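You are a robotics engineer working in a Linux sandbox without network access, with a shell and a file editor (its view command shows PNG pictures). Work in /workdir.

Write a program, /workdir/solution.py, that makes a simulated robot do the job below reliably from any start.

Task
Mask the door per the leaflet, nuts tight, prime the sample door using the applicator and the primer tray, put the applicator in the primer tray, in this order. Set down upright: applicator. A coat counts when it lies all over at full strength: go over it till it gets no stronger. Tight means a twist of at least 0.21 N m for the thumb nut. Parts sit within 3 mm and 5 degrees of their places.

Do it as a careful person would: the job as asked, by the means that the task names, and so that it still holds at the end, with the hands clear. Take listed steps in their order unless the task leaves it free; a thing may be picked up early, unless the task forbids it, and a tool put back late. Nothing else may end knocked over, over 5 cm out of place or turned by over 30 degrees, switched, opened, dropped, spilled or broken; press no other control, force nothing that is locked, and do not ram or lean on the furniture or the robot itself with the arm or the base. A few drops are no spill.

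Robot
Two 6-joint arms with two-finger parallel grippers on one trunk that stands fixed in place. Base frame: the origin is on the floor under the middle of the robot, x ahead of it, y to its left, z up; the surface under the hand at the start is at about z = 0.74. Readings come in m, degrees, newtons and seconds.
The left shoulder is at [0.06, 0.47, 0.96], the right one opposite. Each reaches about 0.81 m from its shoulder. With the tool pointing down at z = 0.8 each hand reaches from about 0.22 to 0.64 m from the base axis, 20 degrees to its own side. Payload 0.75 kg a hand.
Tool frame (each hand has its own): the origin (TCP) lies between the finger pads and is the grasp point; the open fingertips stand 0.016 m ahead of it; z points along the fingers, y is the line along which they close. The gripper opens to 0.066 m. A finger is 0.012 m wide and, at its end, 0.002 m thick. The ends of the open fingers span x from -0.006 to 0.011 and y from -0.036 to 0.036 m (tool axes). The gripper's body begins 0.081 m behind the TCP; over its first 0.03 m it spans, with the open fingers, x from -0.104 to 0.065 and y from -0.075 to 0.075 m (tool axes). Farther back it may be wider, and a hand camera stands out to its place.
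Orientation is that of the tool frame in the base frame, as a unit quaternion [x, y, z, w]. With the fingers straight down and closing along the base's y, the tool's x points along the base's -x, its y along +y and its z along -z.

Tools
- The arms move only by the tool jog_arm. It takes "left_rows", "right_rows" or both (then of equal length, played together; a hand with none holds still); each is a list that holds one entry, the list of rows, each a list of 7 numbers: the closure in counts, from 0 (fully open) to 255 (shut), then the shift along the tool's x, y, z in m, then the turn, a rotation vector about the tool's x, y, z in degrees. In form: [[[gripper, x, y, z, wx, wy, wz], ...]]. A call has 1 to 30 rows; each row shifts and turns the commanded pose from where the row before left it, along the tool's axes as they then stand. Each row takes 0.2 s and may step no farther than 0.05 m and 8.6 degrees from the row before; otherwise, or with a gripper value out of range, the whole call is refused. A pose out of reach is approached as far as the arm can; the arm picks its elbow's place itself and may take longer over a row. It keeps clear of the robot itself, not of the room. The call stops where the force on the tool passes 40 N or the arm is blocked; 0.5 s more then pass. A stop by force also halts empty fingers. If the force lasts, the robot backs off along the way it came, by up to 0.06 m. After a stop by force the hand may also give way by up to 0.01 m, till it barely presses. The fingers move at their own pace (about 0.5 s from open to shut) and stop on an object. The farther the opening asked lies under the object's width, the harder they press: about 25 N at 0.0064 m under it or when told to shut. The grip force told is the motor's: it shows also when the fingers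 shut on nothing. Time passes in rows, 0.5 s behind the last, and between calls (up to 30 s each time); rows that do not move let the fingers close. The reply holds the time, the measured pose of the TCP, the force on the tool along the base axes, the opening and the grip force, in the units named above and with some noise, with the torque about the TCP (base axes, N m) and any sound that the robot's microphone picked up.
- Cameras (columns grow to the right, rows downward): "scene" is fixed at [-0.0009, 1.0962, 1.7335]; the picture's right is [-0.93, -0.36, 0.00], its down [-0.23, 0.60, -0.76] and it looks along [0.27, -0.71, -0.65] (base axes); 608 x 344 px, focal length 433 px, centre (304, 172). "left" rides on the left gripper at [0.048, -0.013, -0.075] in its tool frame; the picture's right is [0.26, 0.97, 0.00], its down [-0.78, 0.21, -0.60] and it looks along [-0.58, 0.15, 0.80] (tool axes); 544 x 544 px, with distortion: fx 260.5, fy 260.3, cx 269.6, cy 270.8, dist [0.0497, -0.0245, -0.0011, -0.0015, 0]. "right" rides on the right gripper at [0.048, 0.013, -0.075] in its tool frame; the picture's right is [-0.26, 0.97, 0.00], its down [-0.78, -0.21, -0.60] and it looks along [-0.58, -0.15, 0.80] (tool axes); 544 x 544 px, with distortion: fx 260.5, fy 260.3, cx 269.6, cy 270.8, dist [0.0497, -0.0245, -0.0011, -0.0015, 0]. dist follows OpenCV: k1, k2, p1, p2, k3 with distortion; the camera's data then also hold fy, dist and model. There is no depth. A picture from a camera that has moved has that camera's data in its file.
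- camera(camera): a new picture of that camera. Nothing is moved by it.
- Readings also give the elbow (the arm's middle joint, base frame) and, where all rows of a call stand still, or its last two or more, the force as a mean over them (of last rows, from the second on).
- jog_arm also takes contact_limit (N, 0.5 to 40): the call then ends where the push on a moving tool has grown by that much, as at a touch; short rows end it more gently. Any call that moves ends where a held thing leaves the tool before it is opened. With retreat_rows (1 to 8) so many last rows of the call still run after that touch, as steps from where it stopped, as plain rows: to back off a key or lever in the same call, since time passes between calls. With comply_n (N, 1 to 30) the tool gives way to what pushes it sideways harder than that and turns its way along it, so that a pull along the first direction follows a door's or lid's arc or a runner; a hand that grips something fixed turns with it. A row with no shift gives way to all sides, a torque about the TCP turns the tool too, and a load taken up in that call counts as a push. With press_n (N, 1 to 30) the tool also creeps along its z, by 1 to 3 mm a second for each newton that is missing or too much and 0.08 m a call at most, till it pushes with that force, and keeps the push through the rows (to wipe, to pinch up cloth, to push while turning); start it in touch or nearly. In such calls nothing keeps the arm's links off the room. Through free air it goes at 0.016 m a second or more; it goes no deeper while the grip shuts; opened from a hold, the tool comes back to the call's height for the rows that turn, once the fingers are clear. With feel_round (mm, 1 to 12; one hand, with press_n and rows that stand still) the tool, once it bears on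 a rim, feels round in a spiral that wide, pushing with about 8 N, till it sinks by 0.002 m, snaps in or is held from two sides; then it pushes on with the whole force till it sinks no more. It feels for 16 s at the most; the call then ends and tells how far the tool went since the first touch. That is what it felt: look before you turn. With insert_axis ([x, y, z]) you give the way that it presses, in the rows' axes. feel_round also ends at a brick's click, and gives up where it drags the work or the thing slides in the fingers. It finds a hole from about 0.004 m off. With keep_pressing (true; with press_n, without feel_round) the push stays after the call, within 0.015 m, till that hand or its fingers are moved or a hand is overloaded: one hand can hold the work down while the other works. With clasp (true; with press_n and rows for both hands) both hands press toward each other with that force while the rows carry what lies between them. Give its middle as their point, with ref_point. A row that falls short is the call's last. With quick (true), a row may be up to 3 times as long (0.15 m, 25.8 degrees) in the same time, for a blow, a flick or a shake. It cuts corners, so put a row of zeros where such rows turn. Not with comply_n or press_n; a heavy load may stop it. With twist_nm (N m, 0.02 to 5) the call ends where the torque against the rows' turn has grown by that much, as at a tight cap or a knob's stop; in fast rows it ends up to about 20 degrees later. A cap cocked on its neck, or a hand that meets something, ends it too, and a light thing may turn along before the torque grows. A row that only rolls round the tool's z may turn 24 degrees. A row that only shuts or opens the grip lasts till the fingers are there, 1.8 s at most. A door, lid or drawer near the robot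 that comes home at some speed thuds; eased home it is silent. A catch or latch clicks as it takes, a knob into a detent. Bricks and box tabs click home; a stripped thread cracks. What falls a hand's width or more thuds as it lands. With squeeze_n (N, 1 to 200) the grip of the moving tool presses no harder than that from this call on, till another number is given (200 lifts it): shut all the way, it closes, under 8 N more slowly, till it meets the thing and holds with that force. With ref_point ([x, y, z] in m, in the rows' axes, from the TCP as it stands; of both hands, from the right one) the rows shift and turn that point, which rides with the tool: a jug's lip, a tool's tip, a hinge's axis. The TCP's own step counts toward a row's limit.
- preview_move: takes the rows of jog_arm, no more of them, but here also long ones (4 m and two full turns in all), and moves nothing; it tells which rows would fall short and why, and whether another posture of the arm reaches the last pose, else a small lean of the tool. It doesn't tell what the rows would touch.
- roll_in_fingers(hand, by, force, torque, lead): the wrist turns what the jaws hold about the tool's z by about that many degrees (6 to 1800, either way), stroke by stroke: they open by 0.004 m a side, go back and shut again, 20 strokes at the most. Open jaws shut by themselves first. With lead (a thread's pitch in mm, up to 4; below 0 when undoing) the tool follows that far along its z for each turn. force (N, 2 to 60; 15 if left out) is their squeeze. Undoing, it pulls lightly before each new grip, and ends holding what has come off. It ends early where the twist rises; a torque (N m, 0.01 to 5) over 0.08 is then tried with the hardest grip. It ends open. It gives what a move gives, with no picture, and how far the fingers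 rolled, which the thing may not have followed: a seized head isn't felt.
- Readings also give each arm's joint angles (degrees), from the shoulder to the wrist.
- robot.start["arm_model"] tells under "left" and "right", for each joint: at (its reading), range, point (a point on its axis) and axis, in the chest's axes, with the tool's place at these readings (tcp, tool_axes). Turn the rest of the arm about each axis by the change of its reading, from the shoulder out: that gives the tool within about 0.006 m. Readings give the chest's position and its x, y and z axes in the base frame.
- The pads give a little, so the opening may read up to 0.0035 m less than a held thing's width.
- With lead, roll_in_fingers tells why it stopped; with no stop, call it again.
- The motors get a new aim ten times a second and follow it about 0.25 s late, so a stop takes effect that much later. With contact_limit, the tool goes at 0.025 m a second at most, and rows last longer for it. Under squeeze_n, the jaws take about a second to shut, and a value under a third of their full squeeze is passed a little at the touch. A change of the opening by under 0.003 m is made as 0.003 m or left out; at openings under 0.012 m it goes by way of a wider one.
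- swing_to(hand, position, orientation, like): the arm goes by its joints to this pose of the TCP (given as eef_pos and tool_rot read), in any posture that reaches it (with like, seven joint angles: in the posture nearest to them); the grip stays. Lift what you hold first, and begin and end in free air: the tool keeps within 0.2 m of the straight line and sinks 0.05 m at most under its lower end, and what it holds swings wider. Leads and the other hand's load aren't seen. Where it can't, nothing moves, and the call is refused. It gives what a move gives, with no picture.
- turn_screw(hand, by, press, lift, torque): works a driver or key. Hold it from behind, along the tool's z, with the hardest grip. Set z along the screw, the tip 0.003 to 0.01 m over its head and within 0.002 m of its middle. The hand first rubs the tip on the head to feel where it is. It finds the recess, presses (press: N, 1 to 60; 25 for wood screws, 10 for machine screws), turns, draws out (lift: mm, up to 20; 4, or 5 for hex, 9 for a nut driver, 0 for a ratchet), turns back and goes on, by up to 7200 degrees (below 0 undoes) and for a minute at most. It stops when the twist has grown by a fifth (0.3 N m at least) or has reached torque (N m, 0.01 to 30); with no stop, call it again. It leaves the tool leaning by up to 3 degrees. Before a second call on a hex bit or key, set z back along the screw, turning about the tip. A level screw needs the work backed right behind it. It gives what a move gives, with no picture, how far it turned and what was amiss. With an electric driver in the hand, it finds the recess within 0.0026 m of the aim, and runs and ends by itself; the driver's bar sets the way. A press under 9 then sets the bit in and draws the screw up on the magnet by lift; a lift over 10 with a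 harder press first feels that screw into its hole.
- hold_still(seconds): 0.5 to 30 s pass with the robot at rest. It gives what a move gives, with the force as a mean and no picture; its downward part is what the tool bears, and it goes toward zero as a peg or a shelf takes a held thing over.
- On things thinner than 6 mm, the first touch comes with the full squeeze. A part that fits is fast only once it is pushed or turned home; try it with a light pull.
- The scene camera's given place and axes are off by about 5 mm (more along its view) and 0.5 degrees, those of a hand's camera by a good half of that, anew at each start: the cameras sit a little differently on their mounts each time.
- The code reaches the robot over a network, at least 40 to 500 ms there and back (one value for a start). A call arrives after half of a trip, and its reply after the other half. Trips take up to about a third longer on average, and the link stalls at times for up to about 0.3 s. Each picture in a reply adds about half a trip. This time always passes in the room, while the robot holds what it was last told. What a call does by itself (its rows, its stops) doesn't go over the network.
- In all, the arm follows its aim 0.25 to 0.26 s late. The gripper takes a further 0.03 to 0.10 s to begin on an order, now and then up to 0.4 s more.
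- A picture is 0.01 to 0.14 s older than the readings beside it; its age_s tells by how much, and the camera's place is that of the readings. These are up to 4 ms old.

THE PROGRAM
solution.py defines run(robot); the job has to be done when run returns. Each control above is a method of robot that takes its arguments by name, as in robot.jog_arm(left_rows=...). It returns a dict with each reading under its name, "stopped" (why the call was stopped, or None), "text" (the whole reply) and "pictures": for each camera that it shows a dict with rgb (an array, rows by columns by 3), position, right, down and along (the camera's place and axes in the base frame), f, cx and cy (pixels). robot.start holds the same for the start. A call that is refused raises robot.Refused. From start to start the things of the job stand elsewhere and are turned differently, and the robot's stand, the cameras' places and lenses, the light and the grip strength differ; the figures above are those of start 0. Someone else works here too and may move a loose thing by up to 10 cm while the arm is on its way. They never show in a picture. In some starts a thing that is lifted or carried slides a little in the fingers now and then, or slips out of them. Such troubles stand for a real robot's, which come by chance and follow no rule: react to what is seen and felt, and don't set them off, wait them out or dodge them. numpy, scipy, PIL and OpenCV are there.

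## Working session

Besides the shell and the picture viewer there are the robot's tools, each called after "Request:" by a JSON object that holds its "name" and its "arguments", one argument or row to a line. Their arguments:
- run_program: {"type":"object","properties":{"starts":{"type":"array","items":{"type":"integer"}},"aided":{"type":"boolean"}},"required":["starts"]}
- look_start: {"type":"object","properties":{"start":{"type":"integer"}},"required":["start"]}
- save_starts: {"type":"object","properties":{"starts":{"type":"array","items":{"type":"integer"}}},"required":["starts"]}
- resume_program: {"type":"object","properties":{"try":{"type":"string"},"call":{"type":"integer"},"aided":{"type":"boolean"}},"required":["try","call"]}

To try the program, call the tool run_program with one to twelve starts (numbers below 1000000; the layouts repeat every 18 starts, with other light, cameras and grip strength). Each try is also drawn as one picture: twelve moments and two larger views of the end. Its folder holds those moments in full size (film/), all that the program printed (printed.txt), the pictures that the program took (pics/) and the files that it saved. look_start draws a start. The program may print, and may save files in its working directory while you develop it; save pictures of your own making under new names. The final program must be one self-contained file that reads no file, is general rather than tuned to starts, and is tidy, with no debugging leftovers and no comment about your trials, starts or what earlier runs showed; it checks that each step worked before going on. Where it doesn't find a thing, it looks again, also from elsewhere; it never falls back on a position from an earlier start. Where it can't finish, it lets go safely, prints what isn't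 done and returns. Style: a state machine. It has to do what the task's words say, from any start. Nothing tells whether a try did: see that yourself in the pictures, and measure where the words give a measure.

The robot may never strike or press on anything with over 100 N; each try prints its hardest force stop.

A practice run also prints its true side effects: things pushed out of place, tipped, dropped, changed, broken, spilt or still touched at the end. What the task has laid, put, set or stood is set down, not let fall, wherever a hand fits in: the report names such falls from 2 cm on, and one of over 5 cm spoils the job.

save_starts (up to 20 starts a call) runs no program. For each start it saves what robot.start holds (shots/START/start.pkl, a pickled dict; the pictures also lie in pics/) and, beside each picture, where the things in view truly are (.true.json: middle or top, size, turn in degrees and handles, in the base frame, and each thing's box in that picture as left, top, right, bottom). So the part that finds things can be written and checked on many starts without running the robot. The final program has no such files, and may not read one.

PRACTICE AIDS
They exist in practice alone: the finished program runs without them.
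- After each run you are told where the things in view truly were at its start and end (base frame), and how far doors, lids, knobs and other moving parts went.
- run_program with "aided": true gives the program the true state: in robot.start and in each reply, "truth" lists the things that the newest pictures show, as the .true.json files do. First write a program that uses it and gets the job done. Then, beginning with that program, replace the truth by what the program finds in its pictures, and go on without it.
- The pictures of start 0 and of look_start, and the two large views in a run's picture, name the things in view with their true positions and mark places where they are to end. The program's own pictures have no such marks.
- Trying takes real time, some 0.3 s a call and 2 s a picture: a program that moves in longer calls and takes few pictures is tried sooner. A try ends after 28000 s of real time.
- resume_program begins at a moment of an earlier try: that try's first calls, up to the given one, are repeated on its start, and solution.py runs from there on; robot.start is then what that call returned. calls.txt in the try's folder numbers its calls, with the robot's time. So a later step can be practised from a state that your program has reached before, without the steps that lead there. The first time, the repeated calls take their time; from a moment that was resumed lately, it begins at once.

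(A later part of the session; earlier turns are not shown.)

```bash
cd /workdir && cat src/f_*.py
```

```text
from e_bench import *


# ---------------------------------------------------------------- the work cell

TABLE_HEIGHT, TABLE_EDGE = 0.74, -0.185
LONGEST_SLIDE = 0.012  # in the fingers, before a thing is gripped anew


def panel_poses(turn, margin):
    """Poses of the pad at this turn: in the middle of the panel, then in each corner at a margin from the walls."""
    room = PANEL - np.abs(rot_z(turn)[:2, :2]) @ PAD - 2 * margin
    return [frame(rot_z(turn), (x, y, PANEL_TOP)) for x, y in [(0, 0), *rectangle(*room)]]


class Cell:
    """The robot with all that it has found out about the table."""

    def __init__(self, robot):
        self.robot = robot
        self.base = inverse(frame(at=self.door_place() + TABLE_HEIGHT * UP))
        self.arms = [Arm(robot, name, self.base) for name in ('left', 'right')]
        self.fixed = fixed_boxes(self.base)
        self.leaflet = [(np.eye(4), (0.2, -0.32, 0), (0.4, 0.35, 0.12)),  # ample room for it till it has been seen
                        (np.eye(4), (0.26, -0.32, 0), (0.4, 0.35, 0.28))]
        self.things = []
        self.views = []
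        self.handled = set()

    def door_place(self):
        """Roughly where the door lies, in the base frame with the table at height zero."""
        pictures = self.robot.start['pictures']
        for _ in range(3):
            views = [View(picture, shifted(camera_pose(picture), -TABLE_HEIGHT * UP), colour_cast(picture['rgb']))
                     for picture in pictures.values()]
            score, pose = max((best_places([view], 'wood', DOOR.prisms[0][0], DOOR_TOP, (0.15, -0.5), (0.85, 0.5),
                                           np.arange(-30, 31, 5) * DEG, 1, 0.005)[0] for view in views),
                              key=lambda found: found[0])
            if score > 0.45:
                return pose[:3, 3]
            pictures = {name: self.robot.camera(camera=name)['pictures'][name] for name in pictures}
        raise Trouble('the door is not to be seen')

    def loose(self, kind):
        return [thing for thing in self.things if thing.kind is kind and not thing.mounted]

    def space(self, *without):
        return Space(self.fixed + self.leaflet + [box for t in self.things if t not in without for box in t.boxes()])

    # -- getting about

    def swept(self, arm):
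        """Points on the hand and on its load."""
        points = hand_points(round(max(arm.width, OPEN_WIDTH * (1 - arm.closure / 255)), 3))
        if arm.load:
            carried = apply(inverse(arm.hold), arm.load.kind.shape.points)
            points = np.r_[points, np.c_[carried, np.zeros(len(carried))]]
        return points

    def park(self, arm):
        if not arm.parked:
            arm.closure = 0
            goal = frame(pointing(-arm.side * 20 * DEG), apply(self.base, (0.30, arm.side * 0.47, 1.0)))
            arm.swing(route(arm, goal, self.space(), self.swept(arm)), 1.3, False)
            arm.parked = True

    def travel(self, arm, goal, pace=1.0, rest=True):
        """Moves an arm by a free way, with the other one parked."""
        for other in self.arms:
            if other is not arm:
                self.park(other)
        arm.swing(route(arm, goal, self.space(arm.load), self.swept(arm)), pace, rest)

    # -- looking

    def calibration_poses(self, arm, count):
        """The readings for looks at the door that tell most about the arm's errors."""
        random, space, choices = np.random.default_rng(len(self.views)), self.space(), []
        for _ in range(3000):
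            lean, bank, roll, distance = random.uniform((-15, -25, -100, 0.2), (50, 25, 100, 0.3))
            axes = pointing(arm.bearing(np.zeros(3)), lean * DEG, bank * DEG) @ rot_z(roll * DEG)
            tool = sighted(arm, axes, DOOR_TOP * UP, distance)
            read, strays = arm.solve(tool), [shifted(tool, by) for by in ((0.05, 0, 0), -0.05 * UP)]
            if read is not None and min(space.clearance(stray, hand_points(OPEN_WIDTH)) for stray in strays) >= 0.03:
                back = inverse(arm.camera_at(read))
                slopes = np.array([change_of(np.eye(4), arm.camera_at(read, arm.errors + 1e-3 * error) @ back)
                                   for error in np.diag(arm.SPREAD)]) / np.repeat([3e-7, 1.5e-6], 3)
                choices.append((read, slopes @ slopes.T))
                if len(choices) == 120:
                    break
        known, chosen = np.eye(len(arm.SPREAD)), []
        while choices and len(chosen) < count:
            read, gain = choices.pop(np.argmax([np.linalg.slogdet(known + gain)[1] for _, gain in choices]))
            known += gain
            chosen.append(read)
        return chosen

    def calibrate(self, arm):
        """Looks at the bare door from all round to learn where the hand and its camera truly are."""
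        poses, views = self.calibration_poses(arm, 10), []
        while poses:
            arm.swing([poses.pop(np.argmin([np.abs(read - arm.read).max() for read in poses]))], 1.3, False)
            view, guess = arm.look(), np.eye(4)
            if len(arm.sightings) < 2:
                guess = best_places([view], 'wood', DOOR.prisms[0][0], DOOR_TOP, (-0.25, -0.25), (0.25, 0.25),
                                    np.arange(-10, 11, 5) * DEG, 1, 0.004)[0][1]
            fit = Fit(DOOR, guess, [view], [0.03] * 3 + [0.08] * 3, (30, 16, 8, 4, 3))
            if fit.count > 100 and fit.share > 0.7:
                arm.sight(view, fit)
            views.append(view)
        for view in views:
            view.pose = arm.camera_at(view.read)
        self.views += views

    def scan(self, arm, swerve=0.0):
        """Looks over the arm's side of the table from above."""
        for x, y in ((0.0, 0.0), (-0.19, 0.0), (-0.15, 0.16), (0.08, 0.18), (0.06, 0.44), (-0.12, 0.40)):
            tool = viewpoint(arm, self.space(), np.array([x, arm.side * y, 0]), 0.33, 5 * DEG, swerve)
            if tool is not None:
                self.travel(arm, tool, 1.3, False)
                self.views.append(arm.look())

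    def past_others(self, pose, view, *without):
        """The view without the things that stand higher than this pose and may hide it."""
        higher = [thing for thing in self.things if thing not in without and thing.pose[2, 3] > pose[2, 3] + 0.004]
        return view.past([solid for thing in higher for solid in thing.solids()])

    def locate(self, kind, views, guesses, doubt, *without):
        """The sound fits of things of a kind near these poses, apart from one another and the rest; best first."""
        def vacant(pose):
            clear = Space(taken).clearance(pose, np.r_[middle, 0.004][None], False) > 0
            return clear and (pose[2, 3] > 0.02 or jig.clearance(pose, np.array([[0, 0, 0.005, 0]]), False) > 0)

        taken = self.leaflet + [box for thing in self.things if thing not in without for box in thing.boxes()]
        jig, middle, fits, best = Space(self.fixed), kind.shape.prisms[0][2] * UP, [], []
        for guess in filter(vacant, guesses):
            near = [self.past_others(guess, view, *without) for view in clearest(views, apply(guess, middle), 5)]
            fit = near and refit(kind, guess, near, doubt=doubt)
            if fit and np.linalg.norm((fit.pose - guess)[:3, 3]) < 0.025:
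                fits.append(fit)
        for fit in sorted(fits, key=lambda fit: -fit.quality):
            if vacant(fit.pose):
                taken += Thing(kind, fit.pose).boxes()
                best.append(fit)
        return best

    def search(self, kind, hints, wanted):
        """Finds things upright on the table or else, if their kind has been handled, wherever they may have got to."""
        guesses = hints + likely_places(kind, self.views, np.eye(4))
        fits = self.locate(kind, self.views, guesses, LEVEL)
        if kind in self.handled and sum(fit.quality > CLEAR_FIT for fit in fits) < wanted:
            for rest, floor in list(itertools.product(kind.rests, FLOORS))[1:]:
                guesses += likely_places(kind, self.views, shifted(rest, floor * UP))
            fits = self.locate(kind, self.views, guesses, ASKEW)
            fits = [fit for fit in fits if fit.quality > 0.55 or fit.count > 100]
        return [Thing(kind, fit.pose) for fit in fits[:wanted]]

    def take_stock(self):
        """Renews the list of loose things from the views; tells whether all have been found."""
        hints = {kind: [thing.pose for thing in self.loose(kind)] for kind in KINDS}
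        self.things = [thing for thing in self.things if thing.mounted]
        for kind in KINDS:
            wanted = kind.count - sum(thing.kind is kind for thing in self.things)
            if wanted:
                self.things += self.search(kind, hints[kind], wanted)
        return len(self.things) == sum(kind.count for kind in KINDS)

    def check(self, thing, view, reaches):
        """Updates a resting thing's pose from a view; tells whether it shows there, and no better elsewhere."""
        fit = refit(thing.kind, thing.pose, [self.past_others(thing.pose, view, thing)], reaches)
        if fit and fit.quality < CLEAR_FIT:
            place, rest = thing.pose[:2, 3], shifted(thing.pose, thing.pose[:3, 3] * (-1, -1, 0))
            guesses = likely_places(thing.kind, [view], rest, place - 0.25, place + 0.25)
            for rival in self.locate(thing.kind, [view], guesses, LEVEL, thing):
                if rival.count > 1.2 * fit.count and np.linalg.norm((rival.pose - fit.pose)[:3, 3]) > 0.01:
                    return False
        if fit:
            thing.pose = fit.pose
        return fit is not None

    def look(self, arm):
        """A view from the hand. It also tells how a load sits in the fingers, in which it may have slid down."""
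        thing, view = arm.load, arm.look()
        if thing:
            if not arm.holding:
                raise Trouble(f'the {thing.kind.name} is not in the fingers')
            tool, best = arm.tool_at(view.read), None
            for slide in (0, 0.007, 0.014, 0.021):
                fit = Fit(thing.kind.shape, shifted(tool @ inverse(arm.hold), -slide * UP), [view],
                          [0.004, 0.001, 0.004, 1 * DEG, 4 * DEG, 1 * DEG], axes=tool[:3, :3])
                if best is None or fit.count > 1.2 * best.count + 2:
                    best = fit
                if best.share > 0.7:
                    break
            if best.sound:
                arm.hold = inverse(best.pose) @ tool
            thing.pose = arm.tool @ inverse(arm.hold)
        return view

    def watch(self, arm, thing, reaches=(30, 16, 8, 4, 3)):
        """Makes sure that a resting thing and its neighbours are still where they were."""
        view = self.look(arm)
        if not self.check(thing, view, reaches):
            raise Trouble(f'the {thing.kind.name} is not where it was')
        for other in self.things:
            near = np.linalg.norm((other.pose - thing.pose)[:3, 3]) < 0.2
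            if near and not other.mounted and other not in (thing, arm.load):
                hiding = [solid for t in self.things if t is not other for solid in t.solids()]
                if filled(other.kind.shape, other.pose, [view.past(hiding)]) < 0.25:
                    raise Trouble(f'the {other.kind.name} is not where it was')

    # -- handling

    def take(self, arm, thing, grasp):
        """Picks a thing up, looking at it on the way down."""
        arm.closure = 0
        self.travel(arm, backed_off(thing.pose @ grasp.tool))
        self.watch(arm, thing)
        arm.closure = closure_for(grasp.opening)
        arm.glide(shifted(thing.pose @ grasp.tool, 0.002 * UP))
        self.watch(arm, thing, (16, 8, 4, 3))
        arm.settle(thing.pose @ grasp.tool, 0.0018, thing.kind.pad)
        self.handled.add(thing.kind)
        arm.grip(0)
        if abs(arm.width + 0.001 - grasp.span) > 0.004:
            raise Trouble(f'the fingers have missed the {thing.kind.name}')
        arm.load, arm.grasp, arm.hold = thing, grasp, inverse(thing.pose) @ arm.tool
        arm.glide(shifted(arm.tool, 0.03 * UP))
        self.look(arm)

    def hover(self, arm, pose, height):
        """Carries the load to a height over this pose and sees how it sits in the fingers there."""
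        self.travel(arm, shifted(pose @ arm.hold, (height + 0.015) * UP), rest=False)
        self.look(arm)
        arm.glide(shifted(pose @ arm.hold, height * UP))
        self.look(arm)

    def release(self, arm):
        arm.grip(arm.grasp.opening)
        arm.load = None
        arm.glide(backed_off(arm.tool))

    def set_down(self, arm, pose):
        """Lowers the load till it stands at this pose, and lets go."""
        thing = arm.load
        arm.glide(shifted(pose @ arm.hold, -0.004 * UP), 0.004)
        thing.pose = arm.tool @ inverse(arm.hold)
        if thing.pose[2, 3] - pose[2, 3] > 0.007:
            raise Trouble(f'the {thing.kind.name} has met something on its way down')
        thing.pose = shifted(pose, (thing.pose - pose)[:3, 3] * (1, 1, 0))
        self.release(arm)
        self.watch(arm, thing)

    def put(self, arm, station):
        pose = station.best(arm, arm.grasp)[1][0]
        self.hover(arm, pose, 0.015)
        self.set_down(arm, pose)

    def station(self, thing, poses, period=None):
        """A choice of single poses, each also turned by the thing's period or by another."""
        return Station([[turned] for pose in poses for turned in thing.kind.alike(pose, period)], self.space(thing))

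    def resting_places(self, thing):
        """Stations where a thing can be left for a while; a wet one only on the panel."""
        kind, space, poses = thing.kind, self.space(thing), []
        turns = np.arange(0, max(kind.period - DEG, DEG), 30 * DEG)
        if not thing.wet:
            rim = np.c_[kind.shape.points, np.full(len(kind.shape.points), 0.015)]
            beside = (-0.34, -0.26, -0.21, -0.17, 0.17, 0.21, 0.26)
            for x, y, turn in itertools.product((-0.12, -0.05, 0.03), beside, turns):
                pose = frame(rot_z(turn), (x, y, 0))
                if apply(pose, rim[:, :3])[:, 0].min() > TABLE_EDGE and space.clearance(pose, rim, False) > 0:
                    poses.append(pose)
        if thing.wet or kind is THUMB_NUT:
            poses += [pose for turn in turns for pose in panel_poses(turn, 0.007)]
        if kind is SIDE and len(self.loose(SIDE)) == 2 and not self.loose(END):  # across the end shields' handles
            poses += [frame(rot_z(side * 90 * DEG), (0, 0, DOOR_TOP + 0.018)) for side in (1, -1)]
        return [Station([[turned] for turned in kind.alike(pose)], space) for pose in poses]

    def turning_places(self, thing):
        """Stations where a thing that has toppled can be laid down turned, for a grip from another side."""
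        if thing.pose[2, 2] > 0.9:
            return []
        space, pivot = self.space(thing), frame(at=apply(thing.pose, thing.kind.grip))
        poses = [pivot @ frame(rot_z(turn)) @ inverse(pivot) @ thing.pose for turn in np.arange(1, 12) * 30 * DEG]
        body = np.c_[thing.kind.shape.points, np.zeros(len(thing.kind.shape.points))]
        least = min(0.003, space.clearance(thing.pose, body, False) - 0.001)
        return [Station([[turned] for turned in thing.kind.alike(pose)], space) for pose in poses
                if space.clearance(pose, body, False) > least]

    def plan(self, thing, here, goals, later):
        """The first leg of the best way to the goals: cost, arm, grasp, and the resting place if it needs one."""
        best = (*best_leg(self.arms, thing.kind, [here, *goals], later), None)
        if best[0] > REGRASP_COST * (1.3 + len(later)):
            for place in self.resting_places(thing) + self.turning_places(thing):
                onward = best_leg(self.arms, thing.kind, [*goals, place], later)[0] + REGRASP_COST
                if onward < best[0]:
                    cost, arm, grasp = best_leg(self.arms, thing.kind, [here, place])
                    best = min(best, (cost + onward, arm, grasp, place), key=lambda option: option[0])
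        return best

    def holder(self):
        return next((arm for arm in self.arms if arm.load), None)

    def put_aside(self, arm, onward=lambda place: 0):
        """Leaves the load at the resting place that costs least with the onward way from it."""
        best = cheapest([(place.best(arm, arm.grasp)[0], place) for place in self.resting_places(arm.load)], onward)
        if best is None:
            raise Trouble(f'there is no place to leave the {arm.load.kind.name}')
        self.put(arm, best[1])

    def fetch(self, thing, goals, later=()):
        """Gets a thing into a hand that can work with it at all goals; gives that arm and the first goal's poses."""
        arm = self.holder()
        if arm and (np.linalg.norm((arm.hold - arm.grasp.tool)[:3, 3]) > LONGEST_SLIDE or
                    max(goal.best(arm, arm.grasp)[0] for goal in goals) > 1.5 * REGRASP_COST):
            self.put_aside(arm, lambda place: min(100, best_leg(self.arms, thing.kind, [*goals, place], later)[0]))
        for _ in range(3):
            if not self.holder():
                here = self.station(thing, [thing.pose])
                _, arm, grasp, place = self.plan(thing, here, goals, later)
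                if arm is None:
                    break
                thing.pose = here.best(arm, grasp)[1][0]
                self.take(arm, thing, grasp)
                if place:
                    self.put(arm, place)
        if not self.holder():
            raise Trouble(f'the {thing.kind.name} cannot be brought to its place')
        return arm, goals[0].best(arm, arm.grasp)[1]
```

```bash
cd /workdir && cat src/g_*.py; cat dev/y_log.py
```

```text
from f_cell import *


# ---------------------------------------------------------------- masking

NUT_SEAT, NUT_START, PITCH = DOOR_TOP + 2 * PLATE, 0.044, 0.00125
STROKE_OPENING, KNURL = 0.044, 18 * DEG
TIGHT = 0.21  # newton metres


class Seat:
    """The place of a part that goes over posts, and how far below their tips it lies."""

    def __init__(self, name, kind, pose, depth):
        self.name, self.kind, self.pose, self.depth = name, kind, pose, depth
        self.part = None
        self.twists = []  # felt at the end of each go at tightening

    @property
    def loose(self):
        return self.kind is THUMB_NUT and max(self.twists, default=0) < TIGHT

    def offsets(self, pose):
        """How far each hole of the part at this pose lies from its place."""
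        holes = self.kind.shape.holes
        return min((apply(pose, holes) - apply(goal, holes) for goal in self.kind.alike(self.pose)), key=np.linalg.norm)


def leaflet_seats():
    """The parts in the order in which they go on."""
    ends = [Seat(f'{name} end shield', END, frame(at=(0, side * PIN_Y, DOOR_TOP)), PIN_TOP - DOOR_TOP)
            for name, side in (('left', 1), ('right', -1))]
    flanks = [Seat(f'{name} side shield', SIDE, frame(rot_z(-side * 90 * DEG), (side * (POST_X - HOLE_Y), 0, DOOR_TOP)),
                   STUD_TOP - DOOR_TOP) for name, side in (('far', 1), ('near', -1))]
    nuts = [Seat(f'{name} thumb nut', THUMB_NUT, frame(at=(side * POST_X, 0, NUT_START)), STUD_TOP - NUT_START)
            for name, side in (('far', 1), ('near', -1))]
    return ends + flanks + nuts


def feel(arm, top, shifts, wiggle, **options):
    """Moves the load by these shifts from where it has the tool at the top pose, turning it to and fro."""
    part = top @ inverse(arm.hold)
    with contextlib.suppress(Stopped):
        arm.trace([nudged(part, np.r_[by, wiggle * np.sin(1.1 * k) * UP]) @ arm.hold for k, by in enumerate(shifts)]
                  + [shifted(top, shifts[-1][2] * UP)], **options)


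def thread_on(cell, arm, seat, goal):
    """Feels the held part onto its posts, circling as it sinks, and lowers it all the way."""
    part = arm.load
    cell.hover(arm, goal, seat.depth + 0.005)
    for radius, wiggle in ((0.0012, 0.2), (0.0025, 0.5), (0.003, 0.7), (0.004, 1.0), (0.005, 1.3)):
        top = shifted(goal @ arm.hold, seat.depth * UP)
        with contextlib.suppress(Stopped):
            arm.settle(shifted(top, 0.003 * UP), 0.001, inverse(arm.hold)[:3, 3], 0.1 if seat.kind.period else 0.01, 4)
        seeking = [*np.outer([0.001, -0.001, -0.003], UP), *spiral((0.0007, radius), (0.003, 0.006), 2.5)]
        feel(arm, top, seeking, wiggle * DEG)
        cell.look(arm)
        if seat.offsets(part.pose)[:, 2].max() < seat.depth - 0.002:
            sinking = spiral((0.001, 0.001), (0.006, seat.depth + 0.001), 1 + 60 * seat.depth)
            feel(arm, top, sinking, wiggle * DEG, free=False)
            cell.look(arm)
            if seat.offsets(part.pose)[:, 2].max() < min(0.005, seat.depth - 0.003):
                return
        arm.glide(shifted(arm.tool, (top[2, 3] + 0.007 - arm.tool[2, 3]) * UP), free=False)
        cell.look(arm)
    raise Trouble(f'the {seat.name} does not go onto its posts')


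def sits(cell, arm, seat, part):
    """Looks whether the part lies at its seat, from nearby and then from farther off."""
    for distance in (None, 0.2, 0.26):
        tool = distance and viewpoint(arm, cell.space(), seat.pose[:3, 3], distance, 20 * DEG)
        if tool is not None:
            cell.travel(arm, tool)
        view = cell.past_others(part.pose, arm.look(), part)
        fit = Fit(part.kind.shape, part.pose, [view], [0.005] * 3 + [0.05, 0.05, 0.05 if part.kind.period else 1e-4])
        if fit.sound:
            part.pose = fit.pose
            if np.linalg.norm(seat.offsets(fit.pose), axis=1).max() < 0.0045:
                return True
    return False


def stroke_pose(nut, grasp, heading):
    return frame(rot_z(heading), nut.pose[:3, 3]) @ grasp.tool


def stroke_plan(cell, nut):
    """The arm, the grasp and the headings of the longest free clockwise stroke about the nut."""
    space, hand, best = cell.space(nut), hand_points(STROKE_OPENING), (0, None, None, None)
    for arm, grasp in itertools.product(cell.arms, THUMB_NUT.grasps):
        def free(heading):
            tool = stroke_pose(nut, grasp, heading)
            low = frame(tool[:3, :3], tool[:3, 3] + (NUT_SEAT - nut.pose[2, 3]) * UP)
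            return max(effort(arm.solve(tool)), effort(arm.solve(low))) < 2.4 and space.clearance(low, hand) > 0.003

        ahead = arm.bearing(nut.pose[:3, 3]) + (np.pi if grasp.lean < 0 else 0)
        for fine, run in itertools.groupby(ahead + np.arange(105, -106, -5) * DEG, free):
            headings = list(run)
            worth = fine * grasp.usual * (headings[0] - headings[-1]) * np.cos(grasp.lean)
            if worth > best[0]:
                best = worth, arm, grasp, headings
    if best[0] < 12 * DEG:
        raise Trouble('no hand can turn the thumb nut')
    return best[1:]


def see_height(arm, nut):
    """Updates the height of a nut on its stud; tells whether it shows there."""
    fit = Fit(NUT, nut.pose, [arm.look()], [0.001, 0.001, 0.002, 0.005, 0.005, 1e-4], (8, 4, 3))
    if fit.sound:
        nut.pose[2, 3] = fit.pose[2, 3]
    return fit.sound


def swivel(arm, nut, grasp, headings, goal, **options):
    """Turns the hand round the nut from the nearest of these headings to the goal."""
    now = min(headings, key=lambda heading: np.linalg.norm(change_of(stroke_pose(nut, grasp, heading), arm.tool)))
    way = np.linspace(now, goal, 2 + int(abs(goal - now) / (8 * DEG)))[1:]
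    arm.trace([stroke_pose(nut, grasp, heading) for heading in way], free=False, **options)


def stroke(arm, nut, grasp, headings, goal):
    """Grips the nut and turns it; gives the twist that the wrist is left with, or None if the turn was stopped."""
    arm.closure = 255
    with contextlib.suppress(Stopped):
        swivel(arm, nut, grasp, headings, goal, rest=False)
    if arm.width < grasp.span - 0.006:
        raise Trouble('the fingers have slipped off the thumb nut')
    arm.closure, axis = closure_for(STROKE_OPENING), arm.tool[:3, 2]
    return None if arm.reply['stopped'] else np.dot(arm.reply[f'{arm.name}_ft_torque'], axis) / axis[2]


def run_down(cell, nut):
    """Turns a nut down, in short strokes toward the end, till the full grip slips round it.

    Gives the twist of the hardest strokes beyond that of the strokes in which the nut ran free.
    """
    arm, grasp, headings = stroke_plan(cell, nut)
    middle = np.mean(headings)
    arm.closure = closure_for(STROKE_OPENING)
    cell.travel(arm, backed_off(stroke_pose(nut, grasp, middle)))
    arm.glide(stroke_pose(nut, grasp, middle))
    free, near = [0.1], []
    turned = overrun = twist = unseen = 0
    while twist < TIGHT and overrun < 1700 * DEG:
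        sweep = min(np.ptp(headings), max(50 * DEG, (nut.pose[2, 3] - NUT_SEAT - 0.0012) / PITCH * 360 * DEG))
        swivel(arm, nut, grasp, headings, middle + sweep / 2)
        arm.settle(stroke_pose(nut, grasp, middle + sweep / 2), 0.002, THUMB_NUT.pad, 0.005, 3)
        unseen = 0 if see_height(arm, nut) else unseen + 1
        if unseen > 2 or turned - overrun > 10 * 360 * DEG:
            raise Trouble('the thumb nut is not seen to come down')
        short = min(KNURL, sweep / 2) * (len(near) % 3) / 3  # the twist of a slipping grip swells with each knurl
        low, felt = nut.pose[2, 3] < NUT_SEAT + 0.0025, stroke(arm, nut, grasp, headings, middle - sweep / 2 + short)
        if felt is not None:
            (near if low else free).append(felt)
        twist = sorted(near)[-3] - np.median(free) if len(near) >= 3 else 0
        turned, overrun = turned + sweep, overrun + sweep * low
        nut.pose[2, 3] = max(NUT_SEAT, nut.pose[2, 3] - PITCH * sweep / (360 * DEG))
    swivel(arm, nut, grasp, headings, middle)
    arm.glide(backed_off(arm.tool))
    return twist


# ---------------------------------------------------------------- priming

PATCH = np.array([(x, y, 0) for x in np.linspace(-0.005, 0.005, 6) for y in np.linspace(-0.006, 0.006, 6)])
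PATCHES = np.array([PATCH + (x, y, PANEL_TOP)
                    for x in np.linspace(-0.033, 0.033, 4) for y in np.linspace(-0.06, 0.06, 5)])
PRESS = 0.008  # how far below a surface the arm aims to press the pad on it
FULL_COAT, BARE_WOOD, STRONGER = 0.125, 0.24, 0.035  # in warmth of colour


def wipe_station(cell, applicator):
    """The middle of the panel and then its corners, for each way round that the pad can lie square in it."""
    return Station([panel_poses(turn, 0.0045) for turn in np.arange(4) * 90 * DEG], cell.space(applicator))


def rub(cell, arm, poses):
    """Lowers the pad at the first pose, slides it through the others and back, and lifts it."""
    tools = [shifted(pose @ arm.hold, -PRESS * UP) for pose in [*poses, poses[0]]]
    arm.glide(tools[0], 0.005, rest=False)
    height = (arm.tool @ inverse(arm.hold) - poses[0])[2, 3]
    if abs(height) > 0.006:
        raise Trouble('the applicator does not lie on the surface')
    arm.trace([tool for leg in itertools.pairwise(tools) for tool in line(*leg, 0.008)], rest=False, free=False)
    arm.glide(shifted(poses[0] @ arm.hold, 0.035 * UP), free=False)
    cell.look(arm)


def coat_warmth(cell, arm):
    """How warm in colour each patch of the panel is: primer is grey, wood is not. Looks past the applicator."""
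    def past_hand(view):
        return view.past([apply(arm.tool_at(view.read) @ inverse(arm.hold), solid) for solid in APPLICATOR.solids])

    def shown(view):
        view = view.past([solid for thing in cell.things if thing.mounted for solid in thing.solids()])
        pixels, depth = view.project(PATCHES)
        return pixels, (sample(view.blind.astype(np.float32), pixels, 1) < 0.01) & (depth > 0.03)

    trial, space, points, options = past_hand(arm.look()), cell.space(arm.load), cell.swept(arm), []
    for by in itertools.product(np.arange(-0.15, 0.16, 0.05), np.arange(-0.2, 0.21, 0.05), (0.04, 0.09)):
        tool = shifted(arm.tool, by)
        if effort(arm.solve(tool)) < 2 and space.clearance(tool, points) > 0.015:
            trial.pose = arm.camera_at(arm.solve(tool))
            options.append((tool, shown(trial)[1].mean(1) > 0.7, np.linalg.norm(by)))
    warmth = np.full(len(PATCHES), np.nan)
    for _ in range(min(5, len(options))):
        unseen = np.isnan(warmth)
        tool, expected, _ = options.pop(np.argmax([(o[1] & unseen).sum() - 4 * o[2] for o in options]))
        if (expected & unseen).any():
            cell.travel(arm, tool)
            view = past_hand(cell.look(arm))
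            pixels, visible = shown(view)
            colour = np.minimum(sample(view.rgb, pixels) * view.balance, 232)
            for k in np.flatnonzero(unseen & (visible.mean(1) > 0.3)):
                red, _, blue = np.median(colour[k, visible[k]], 0)
                warmth[k] = np.log((red + 1) / (blue + 1))
    return warmth


# ---------------------------------------------------------------- the state machine

class State(enum.Enum):
    CALIBRATE = enum.auto()
    SURVEY = enum.auto()
    MOUNT = enum.auto()
    TIGHTEN = enum.auto()
    DIP = enum.auto()
    WIPE = enum.auto()
    STOW = enum.auto()
    RECOVER = enum.auto()
    GIVE_UP = enum.auto()
    FINISH = enum.auto()
    DONE = enum.auto()


class Job:
    """Each state is the method of its name: it does one step, checks it and gives the next state."""

    PATIENCE = 5  # troubles in a row

    def __init__(self, robot):
        self.robot = robot
        self.cell = None
        self.state = State.CALIBRATE
        self.troubles = 0
        self.seats = leaflet_seats()
        self.dips = self.rounds = 0
        self.fresh = False
        self.warmth = None
        self.primed = self.stowed = False

    def run(self):
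        while self.state is not State.DONE:
            self.step()

    def step(self):
        try:
            self.state = getattr(self, self.state.name.lower())()
        except (Trouble, self.robot.Refused, np.linalg.LinAlgError) as trouble:
            print(f'{self.state.name.lower()}: {trouble}')
            self.troubles += 1
            if self.state in (State.GIVE_UP, State.FINISH) or self.cell is None:
                self.report()
                self.state = State.DONE
            else:
                self.state = State.RECOVER if self.troubles <= self.PATIENCE else State.GIVE_UP

    def to_tighten(self):
        return [seat for seat in self.seats if seat.loose and len(seat.twists) < 2]

    def undone(self):
        """What is still to do, in order, each with its state."""
        steps = [(State.MOUNT, f'putting on the {seat.name}') for seat in self.seats if not seat.part]
        steps += [(State.TIGHTEN, f'tightening the {seat.name}') for seat in self.to_tighten()]
        steps += [(State.WIPE if self.fresh else State.DIP, 'priming the door')] * (not self.primed)
        return steps + [(State.STOW, 'putting the applicator in the tray')] * (not self.stowed)

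    def advance(self):
        self.troubles = 0
        return self.next_state()

    def next_state(self):
        return self.undone()[0][0] if self.undone() else State.FINISH

    def report(self):
        for _, step in self.undone():
            print('not done:', step)
        for seat in self.seats:
            if seat.loose and seat.twists:
                print(f'not confirmed: that the {seat.name} is tight')

    def some(self, kind):
        if not self.cell.loose(kind):
            raise Trouble(f'no {kind.name} has been found')
        return self.cell.loose(kind)

    def the(self, kind):
        return self.some(kind)[0]

    def tray_station(self):
        return self.cell.station(self.the(PAD_TOOL), [shifted(self.the(PRIMER_TRAY).pose, PRIMER_TOP * UP)], 15 * DEG)

    def over_tray(self, also=(), later=()):
        """Brings the applicator over the tray and sees that the tray is still there."""
        cell, tray = self.cell, self.the(PRIMER_TRAY)
        arm, (pose,) = cell.fetch(self.the(PAD_TOOL), [self.tray_station(), *also], later)
        cell.hover(arm, pose, 0.03)
        cell.watch(arm, tray)
        pose = frame(pose[:3, :3], (*tray.pose[:2, 3], PRIMER_TOP))
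        arm.glide(shifted(pose @ arm.hold, 0.014 * UP))
        cell.watch(arm, tray, (16, 8, 4, 3))
        return arm, pose

    # -- the states

    def calibrate(self):
        cell = self.cell = self.cell or Cell(self.robot)
        for arm in cell.arms:
            if len(arm.sightings) < 7:
                for each in cell.arms:
                    cell.park(each)
                cell.calibrate(arm)
                if len(arm.sightings) < 7:
                    raise Trouble(f'the {arm.name} hand has not seen the door often enough')
                cell.scan(arm)
        cell.leaflet = leaflet_boxes(cell.views)
        return State.SURVEY

    def survey(self):
        cell = self.cell
        for swerve in (0, 45 * DEG, -45 * DEG):
            if swerve or not cell.views:
                for arm in sorted(cell.arms, key=lambda arm: arm.parked):
                    cell.scan(arm, swerve)
            if cell.take_stock():
                break
        cell.views = []
        for applicator in cell.loose(PAD_TOOL):
            applicator.wet = self.dips > 0
        return self.next_state()

    def mount(self):
        cell, seat = self.cell, next(seat for seat in self.seats if not seat.part)
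        part = min(self.some(seat.kind), key=lambda part: (
            best_leg(cell.arms, seat.kind, [cell.station(part, [pose]) for pose in (part.pose, seat.pose)])[0],
            np.linalg.norm((part.pose - seat.pose)[:3, 3])))
        arm, (goal,) = cell.fetch(part, [cell.station(part, [seat.pose])])
        thread_on(cell, arm, seat, goal)
        cell.release(arm)
        arm.grip(OPEN_WIDTH)
        if not sits(cell, arm, seat, part):
            raise Trouble(f'the {seat.name} does not lie at its place')
        seat.part, part.pose, part.mounted = part, goal.copy(), True
        return self.advance()

    def tighten(self):
        seat = self.to_tighten()[0]
        seat.twists.append(run_down(self.cell, seat.part))
        print(f'the {seat.name} is down and resists with {seat.twists[-1]:.2f} N m')
        return self.advance()

    def dip(self):
        cell, applicator = self.cell, self.the(PAD_TOOL)
        on_panel = [pose for turn in np.arange(6) * 30 * DEG for pose in panel_poses(turn, 0.007)]
        arm, pose = self.over_tray([cell.station(applicator, on_panel)], [wipe_station(cell, applicator)])
        self.dips, applicator.wet = self.dips + 1, True
        rub(cell, arm, [shifted(pose, (x, y, 0)) for x, y in [(0, 0), *rectangle(0.008, 0.008)]])
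        self.fresh = True
        return State.WIPE

    def wipe(self):
        cell, applicator = self.cell, self.the(PAD_TOOL)
        arm, (middle, *corners) = cell.fetch(applicator, [wipe_station(cell, applicator)], [self.tray_station()])
        cell.hover(arm, middle, 0.02)
        rub(cell, arm, [middle, *corners * 3, corners[0]])
        before, self.warmth, self.rounds = self.warmth, coat_warmth(cell, arm), self.rounds + 1
        warmest = np.nanmax(self.warmth)
        settled = before is not None and not (before - self.warmth > STRONGER).any()
        self.primed = settled and warmest < (BARE_WOOD if self.dips > 1 else FULL_COAT)
        if not self.primed and self.rounds >= 6:
            return State.GIVE_UP
        self.fresh = warmest < FULL_COAT
        return self.advance()

    def stow(self):
        arm, pose = self.over_tray()
        self.cell.set_down(arm, pose)
        self.stowed = True
        return self.advance()

    def recover(self):
        """Frees the hands, then has everything looked for anew."""
        cell = self.cell
        for arm in cell.arms:
            if arm.holding:
                arm.glide(shifted(arm.tool, 0.03 * UP), free=False)
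                cell.look(arm)
                cell.put_aside(arm)
            elif not arm.parked and arm.tool[2, 3] < 0.12:
                arm.load = None
                arm.grip(min(OPEN_WIDTH, max(arm.width + 0.016, 0.03)))
                arm.glide(backed_off(arm.tool), free=False)
            arm.load = None
        if any(len(arm.sightings) < 7 for arm in cell.arms):
            return State.CALIBRATE
        cell.views = []
        return State.SURVEY

    def give_up(self):
        """Lowers what a hand still holds till it rests, and lets go."""
        arm = self.cell.holder()
        if arm:
            goal = arm.tool
            while arm.tool[2, 3] - goal[2, 3] < 0.008 and goal[2, 3] > 0:
                goal = shifted(goal, -0.008 * UP)
                arm.trace([goal], free=False)
            self.cell.release(arm)
        return State.FINISH

    def finish(self):
        for arm in self.cell.arms:
            self.cell.park(arm)
        self.report()
        return State.DONE


def run(robot):
    Job(robot).run()
from g_job import *
import pickle,time,builtins,traceback,faulthandler
np.set_printoptions(precision=2,suppress=True,linewidth=200)
def yaw_of(pose): return np.arctan2(pose[1,0],pose[0,0])
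KN={k.name:k for k in KINDS}
MM=np.repeat([1000,1/DEG],3); LOG=[]; REP=[]; CALLS=[0]; T0=time.time(); SIM=[0]
_OUT=open('out.txt','w')
def say(*a): builtins.print('%4d'%CALLS[0],*[round(float(x),3) if isinstance(x,(float,np.floating)) else x for x in a],file=_OUT,flush=True)
def print(*a): say('!!',*a); builtins.print(*a)
class Spy:
    def __init__(s,robot): s.r=robot; s.start=robot.start; s.Refused=robot.Refused
    def __getattr__(s,k):
        f=getattr(s.r,k)
        def g(**kw):
            CALLS[0]+=1; faulthandler.dump_traceback_later(4000,exit=True,file=_OUT); r=f(**kw); faulthandler.dump_traceback_later(3000,exit=True,file=_OUT); SIM[0]=r.get('time_s',SIM[0])
            if k!='camera': REP.append(dict({q:v for q,v in r.items() if q not in('pictures','text')},n=CALLS[0],kw=kw))
            if r.get('stopped'): say('STOP',r['stopped'][:130],[r[a+'_contact_force'] for a in('left','right') if a+'_rows' in kw])
            for l in r['text'].split('\n'):
                if 'sound' in l or 'heard' in l: say('SOUND',l)
            return r
        return g
def wrap(owner,name,after):
    f=owner[name] if isinstance(owner,dict) else getattr(owner,name)
    def g(*a,**kw): return after(f,*a,**kw)
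    if isinstance(owner,dict): owner[name]=g
    else: setattr(owner,name,g)
def _look(f,a):
    v=f(a); LOG.append(dict(rgb=cv2.imencode('.jpg',v.rgb,[1,97,cv2.IMWRITE_JPEG_SAMPLING_FACTOR,cv2.IMWRITE_JPEG_SAMPLING_FACTOR_444])[1],pose=v.pose,focal=v.focal,centre=v.centre,cast=a.cast,blind=np.packbits(v.blind),arm=a.name,tool=a.tool_at(v.read),n=CALLS[0],width=a.width,load=a.load and a.load.kind.name,hold=a.hold)); v.log=LOG[-1]; return v
wrap(Arm,'look',_look)
FITS=[]; ALL=[]
def _fit(f,s,*a,**kw): f(s,*a,**kw); FITS[:]=[s]; ALL.append(s)
wrap(Fit,'__init__',_fit)
def fs(): s=FITS[0]; return '%d %.2f %.2f'%(s.count,s.share,getattr(s,'quality',-1))
def _check(f,c,t,*a):
    p=t.pose; ALL.clear(); r=f(c,t,*a); FITS[:]=ALL[:1]; say('  check',t.kind.name,change_of(p,t.pose)*MM if r else 'GONE',fs()); return r
wrap(Cell,'check',_check)
def _hold(f,c,a):
    h=a.hold; ALL.clear(); r=f(c,a); FITS[:]=sorted(ALL,key=lambda x:-x.count)[:1]
    if a.load: say('  hold',change_of(inverse(h),inverse(a.hold))*MM,h is not a.hold,fs(),'w',a.width,'at',a.load.pose[:3,3]*1000)
    return r
wrap(Cell,'look',_hold)
def _take(f,c,a,t,g):
    say('take',t.kind.name,a.name,'lean',round(g.lean/DEG),'head',round(g.heading/DEG),'at',t.pose[:3,3]*1000,round(yaw_of(t.pose)/DEG)); f(c,a,t,g); say('  miss',change_of(g.tool,a.hold)*MM,'grip',a.reply[a.name+'_grip_force'])
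wrap(Cell,'take',_take)
def _set(f,c,a,p):
    say('set_down',p[:3,3]*1000,round(yaw_of(p)/DEG)); f(c,a,p)
wrap(Cell,'set_down',_set)
def _rel(f,c,a):
    say('  release at',(a.tool@inverse(a.hold))[:3,3]*1000); f(c,a)
wrap(Cell,'release',_rel)
def _stock(f,c):
    for v in c.views: v.log['pose']=v.pose; v.log['stock']=CALLS[0]
    r=f(c); say('stock complete',r,' | '.join('%s %d %d %d %d tilt %d'%(t.kind.name[:5],*t.pose[:3,3]*1000,yaw_of(t.pose)/DEG,np.arccos(min(1,t.pose[2,2]))/DEG) for t in c.things if not t.mounted)); return r
wrap(Cell,'take_stock',_stock)
def _locate(f,c,k,v,g,d,*w):
    t=time.process_time(); r=f(c,k,v,g,d,*w)
    if len(v)>1: say('  locate',k.name,'askew' if d is ASKEW else '',len(g),'cpu %.0f'%(time.process_time()-t),' | '.join('%d %d %d t%d n%d q%.2f'%(*x.pose[:3,3]*1000,np.arccos(min(1,x.pose[2,2]))/DEG,x.count,x.quality) for x in r[:5]))
    return r
wrap(Cell,'locate',_locate)
def _settle(f,a,goal,*r,**kw):
    n=CALLS[0]; ok=f(a,goal,*r,**kw)
    if not ok: say('  unsettled',change_of(goal,a.tool)*MM)
    return ok
wrap(Arm,'settle',_settle)
G=globals()
def _sits(f,c,a,s,p):
    r=f(c,a,s,p); say('  sits',r,s.offsets(p.pose).ravel()*1000,fs()); return r
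wrap(G,'sits',_sits)
def _sp(f,c,n):
    a,g,h=r=f(c,n); say('  strokes',a.name,round(g.lean/DEG),round(h[0]/DEG),round(h[-1]/DEG)); return r
wrap(G,'stroke_plan',_sp)
def _stroke(f,a,n,g,h,goal):
    z=n.pose[2,3]; s=fs(); p=a.tool; t=f(a,n,g,h,goal); d=change_of(p@frame(at=THUMB_NUT.pad),a.tool@frame(at=THUMB_NUT.pad))*MM
    say('  stroke z %.1f'%(z*1000),s,'turn %.0f'%-d[5],'drift',d[:3],'twist',t,'w',a.width); return t
wrap(G,'stroke',_stroke)
def _cw(f,c,a):
    r=f(c,a); say('  coat\n',r.reshape(4,5)); return r
wrap(G,'coat_warmth',_cw)
class Pk(pickle.Pickler):
    def persistent_id(s,o):
        if isinstance(o,Spy): return ('robot',)
        if isinstance(o,Kind): return ('kind',o.name)
        if isinstance(o,Grasp): return [('grasp',k.name,i) for k in KINDS for i,g in enumerate(k.grasps) if g is o][0]
        if isinstance(o,State): return ('state',o.name)
        if isinstance(o,type) and o.__name__ in('Job','Cell','Arm','Thing','Seat','View'): return ('class',o.__name__)
        if isinstance(o,dict) and 'pictures' in o and o['pictures']: return ('reply',{k:v for k,v in o.items() if k!='pictures'})
def flush(): pickle.dump(LOG,open('log.pkl','wb')); pickle.dump(REP,open('rep.pkl','wb'))
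def save(job):
    if job.cell and not job.cell.views: Pk(open('state_%04d.pkl'%CALLS[0],'wb')).dump(job)
def restore(robot,path):
    spy=Spy(robot)
    class Un(pickle.Unpickler):
        def persistent_load(s,p): return {'robot':lambda:spy,'kind':lambda:KN[p[1]],'grasp':lambda:KN[p[1]].grasps[p[2]],'state':lambda:State[p[1]],'class':lambda:G[p[1]],'reply':lambda:p[1]}[p[0]]()
    CALLS[0]=int(path[-8:-4]); return Un(open('/workdir/runs/'+path,'rb')).load()
def drive(job,until=lambda job:False):
    try:
        while job.state is not State.DONE and not until(job):
            save(job); say('==',job.state.name,'real %.0f cpu %.0f sim %.0f'%(time.time()-T0,time.process_time(),SIM[0])); job.step()
            flush()
        say('== END real %.0f cpu %.0f sim %.0f'%(time.time()-T0,time.process_time(),SIM[0]))
    except Exception: say(traceback.format_exc()); raise
    finally: flush(); faulthandler.cancel_dump_traceback_later()
def run(robot):
    import resource
    drive(Job(Spy(robot))); say('== RSS',resource.getrusage(resource.RUSAGE_SELF).ru_maxrss//1024)
```

```bash
cd /workdir && cp -r src dev/src_v6 && dev/mk2.sh src/[a-g]_*.py dev/y_log.py && python -c "import ast;ast.parse(open('solution.py').read())" && nproc && free -g && df -h . && cat dev/t34.py dev/util.py dev/show.sh dev/ed.py dev/z_drop2.py
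```

```text
2
               total        used        free      shared  buff/cache   available
Mem:               3           0           3           0           0           3
Swap:              0           0           0
Filesystem      Size  Used Avail Use% Mounted on
/dev/vda        252G  8.4G   73G  11% /
from util import *
from g_job import *
import re
def yaw_of(p): return np.arctan2(p[1,0],p[0,0])
np.set_printoptions(precision=1)
K={k.name:k for k in KINDS}; MM=np.repeat([1000,1/DEG],3)
def un(d): return unpack(d).past([apply(d['tool'],RAIL)])
def cell():
    c=Cell.__new__(Cell); c.base=inverse(frame(at=(.45,.1,.74))); c.fixed=fixed_boxes(c.base)[:2]; c.leaflet=[(np.eye(4),(0.33,-0.32,0),(0.4,0.35,0.12))]; c.things=[]; c.handled=set(); return c
if __name__=='__main__':
  for run in sys.argv[1:]:
    for f in sorted(glob.glob(f'../runs/{run}*/log.pkl')):
        L=pickle.load(open(f,'rb')); txt=open(f[:-7]+'out.txt').read(); print(f); c=cell()
        for n in sorted({d['stock'] for d in L if 'stock' in d}):
            c.views=[un(d) for d in L if d.get('stock')==n]; t0=time.time(); c.leaflet=leaflet_boxes(c.views) if n<70 else c.leaflet
            ok=c.take_stock()
            print(n,ok,'%.0fs'%(time.time()-t0),' | '.join('%s %d %d %d %d'%(t.kind.name[:5],*t.pose[:3,3]*1000,yaw_of(t.pose)/DEG) for t in c.things))
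            print('     old  ',re.search(r'%d stock \w+ \S+ (.*)'%n,txt).group(1))
import sys,glob,pickle,time; sys.path.insert(0,'/workdir/src')
from d_arm import *
np.set_printoptions(precision=3,suppress=True,linewidth=170)
def mkview(rgb,pose,cast,tool=None,width=.066,name='left'):
    v=View(dict(rgb=rgb,f=260.5,fy=260.3,cx=269.6,cy=270.8),pose,cast)
    if tool is not None: v.blind|=grown(v.cover([apply(tool,s) for s in finger_solids(width)]),9)
    return v
def crop(v,centre,half,size=400,items=(),gamma=.7,label=''):
    c,d=v.project(np.array(centre)); h=half/d*v.focal[0]; k=size/(2*h)
    A=np.array([[-k,0,size/2+k*c[0]],[0,-k,size/2+k*c[1]]])
    im=cv2.warpAffine(v.rgb,A,(size,size),flags=cv2.INTER_CUBIC); im=(255*(im/255.)**gamma).astype(np.uint8)[:,:,::-1].copy()
    for P,col in items:
        px=v.project(P)[0] if P.shape[1]==3 else P
        for p in px@A[:,:2].T+A[:,2]:
            if np.abs(p).max()<5000: cv2.circle(im,(int(p[0]*4),int(p[1]*4)),4,col,-1,cv2.LINE_AA,2)
    cv2.putText(im,label,(3,14),0,.45,(0,0,255)); return im
def grid(ps,cols,out='/workdir/view/a.png'):
    ps=list(ps)
    while len(ps)%cols: ps.append(np.full_like(ps[0],255))
    cv2.imwrite(out,np.vstack([np.hstack(ps[i:i+cols]) for i in range(0,len(ps),cols)]))
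def unpack(d):
    if d['rgb'].ndim<3: d['rgb']=cv2.imdecode(d['rgb'],1)
    v=View(dict(rgb=d['rgb'],f=d['focal'][0],fy=d['focal'][1],cx=d['centre'][0],cy=d['centre'][1]),d['pose'],d['cast'])
    v.blind=np.unpackbits(d['blind'])[:544*544].reshape(544,544)>0; v.blind=grown(~grown(~v.blind,15),15)|(grown(d['rgb'].max(2)==0,7)&~grown(~grown(np.pad(np.zeros((500,500),bool),22,constant_values=True),3),1)); v.d=d; return v
#!/bin/bash
# compact view of a run's log
cat /workdir/runs/$1/out.txt | grep -v "  miss " | grep -v "  check.*\]" | awk '/stroke z/{ if ($4+0>37.3) next } {print}' | sed 's/(the readings are from after the stop).*//; s/the force on the tool passed its limit at//; s/ -1.00 / /; s/; the commanded pose is now the measured one//' | grep -v "${2:-XXXX}" | cut -c1-170
def sub(path, old, new, n=1):
    s=open(path).read(); assert s.count(old)>=1,(path,old)
    if n==1: assert s.count(old)==1,(path,old,s.count(old))
    open(path,'w').write(s.replace(old,new))
def between(path,start,end,new):
    s=open(path).read(); assert s.count(start)==1,(path,start,s.count(start)); a=s.index(start); b=s.index(end,a) if end else len(s)
    open(path,'w').write(s[:a]+new+s[b:])
A,B,C,D,E,F,G=['/workdir/src/%s.py'%n for n in 'a_geo b_shapes c_eye d_arm e_bench f_cell g_job'.split()]
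Y='/workdir/dev/y_log.py'
from y_log import *
RNG=[None]; LEFT={}
def _tk(f,c,a,t,g):
    f(c,a,t,g); k=t.kind
    if LEFT[k][0]>0 and RNG[0].random()<LEFT[k][1]:
        LEFT[k][0]-=1
        say('DROP',k.name,'at',(a.tool@inverse(a.hold))[:3,3]*1000)
        a.grip(a.grasp.span+0.008); a.grip(0)
        raise Stopped('injected drop')
wrap(Cell,'take',_tk)
MOVED={}
def _pt(f,c,a,s):
    t=a.load; f(c,a,s)
    if t.kind not in MOVED and t.pose[2,3]>0.01:
        MOVED[t.kind]=1; t.pose=shifted(t.pose,(0,-0.045*np.sign(t.pose[1,3]),0) if t.kind is not SIDE else (0.025,0.03,0)); say('MISLED',t.kind.name)
wrap(Cell,'put',_pt)
wrap(G,'run_down',lambda f,c,n:0.3)
def run(robot):
    RNG[0]=np.random.default_rng(int(abs(sum(robot.start['left_joint angles'])+robot.start['right_contact_force'][0]*77)*1000))
    LEFT.update({END:[1,.15],SIDE:[1,.15],THUMB_NUT:[3,.7],PAD_TOOL:[2,.45]})
    drive(Job(Spy(robot)))
```

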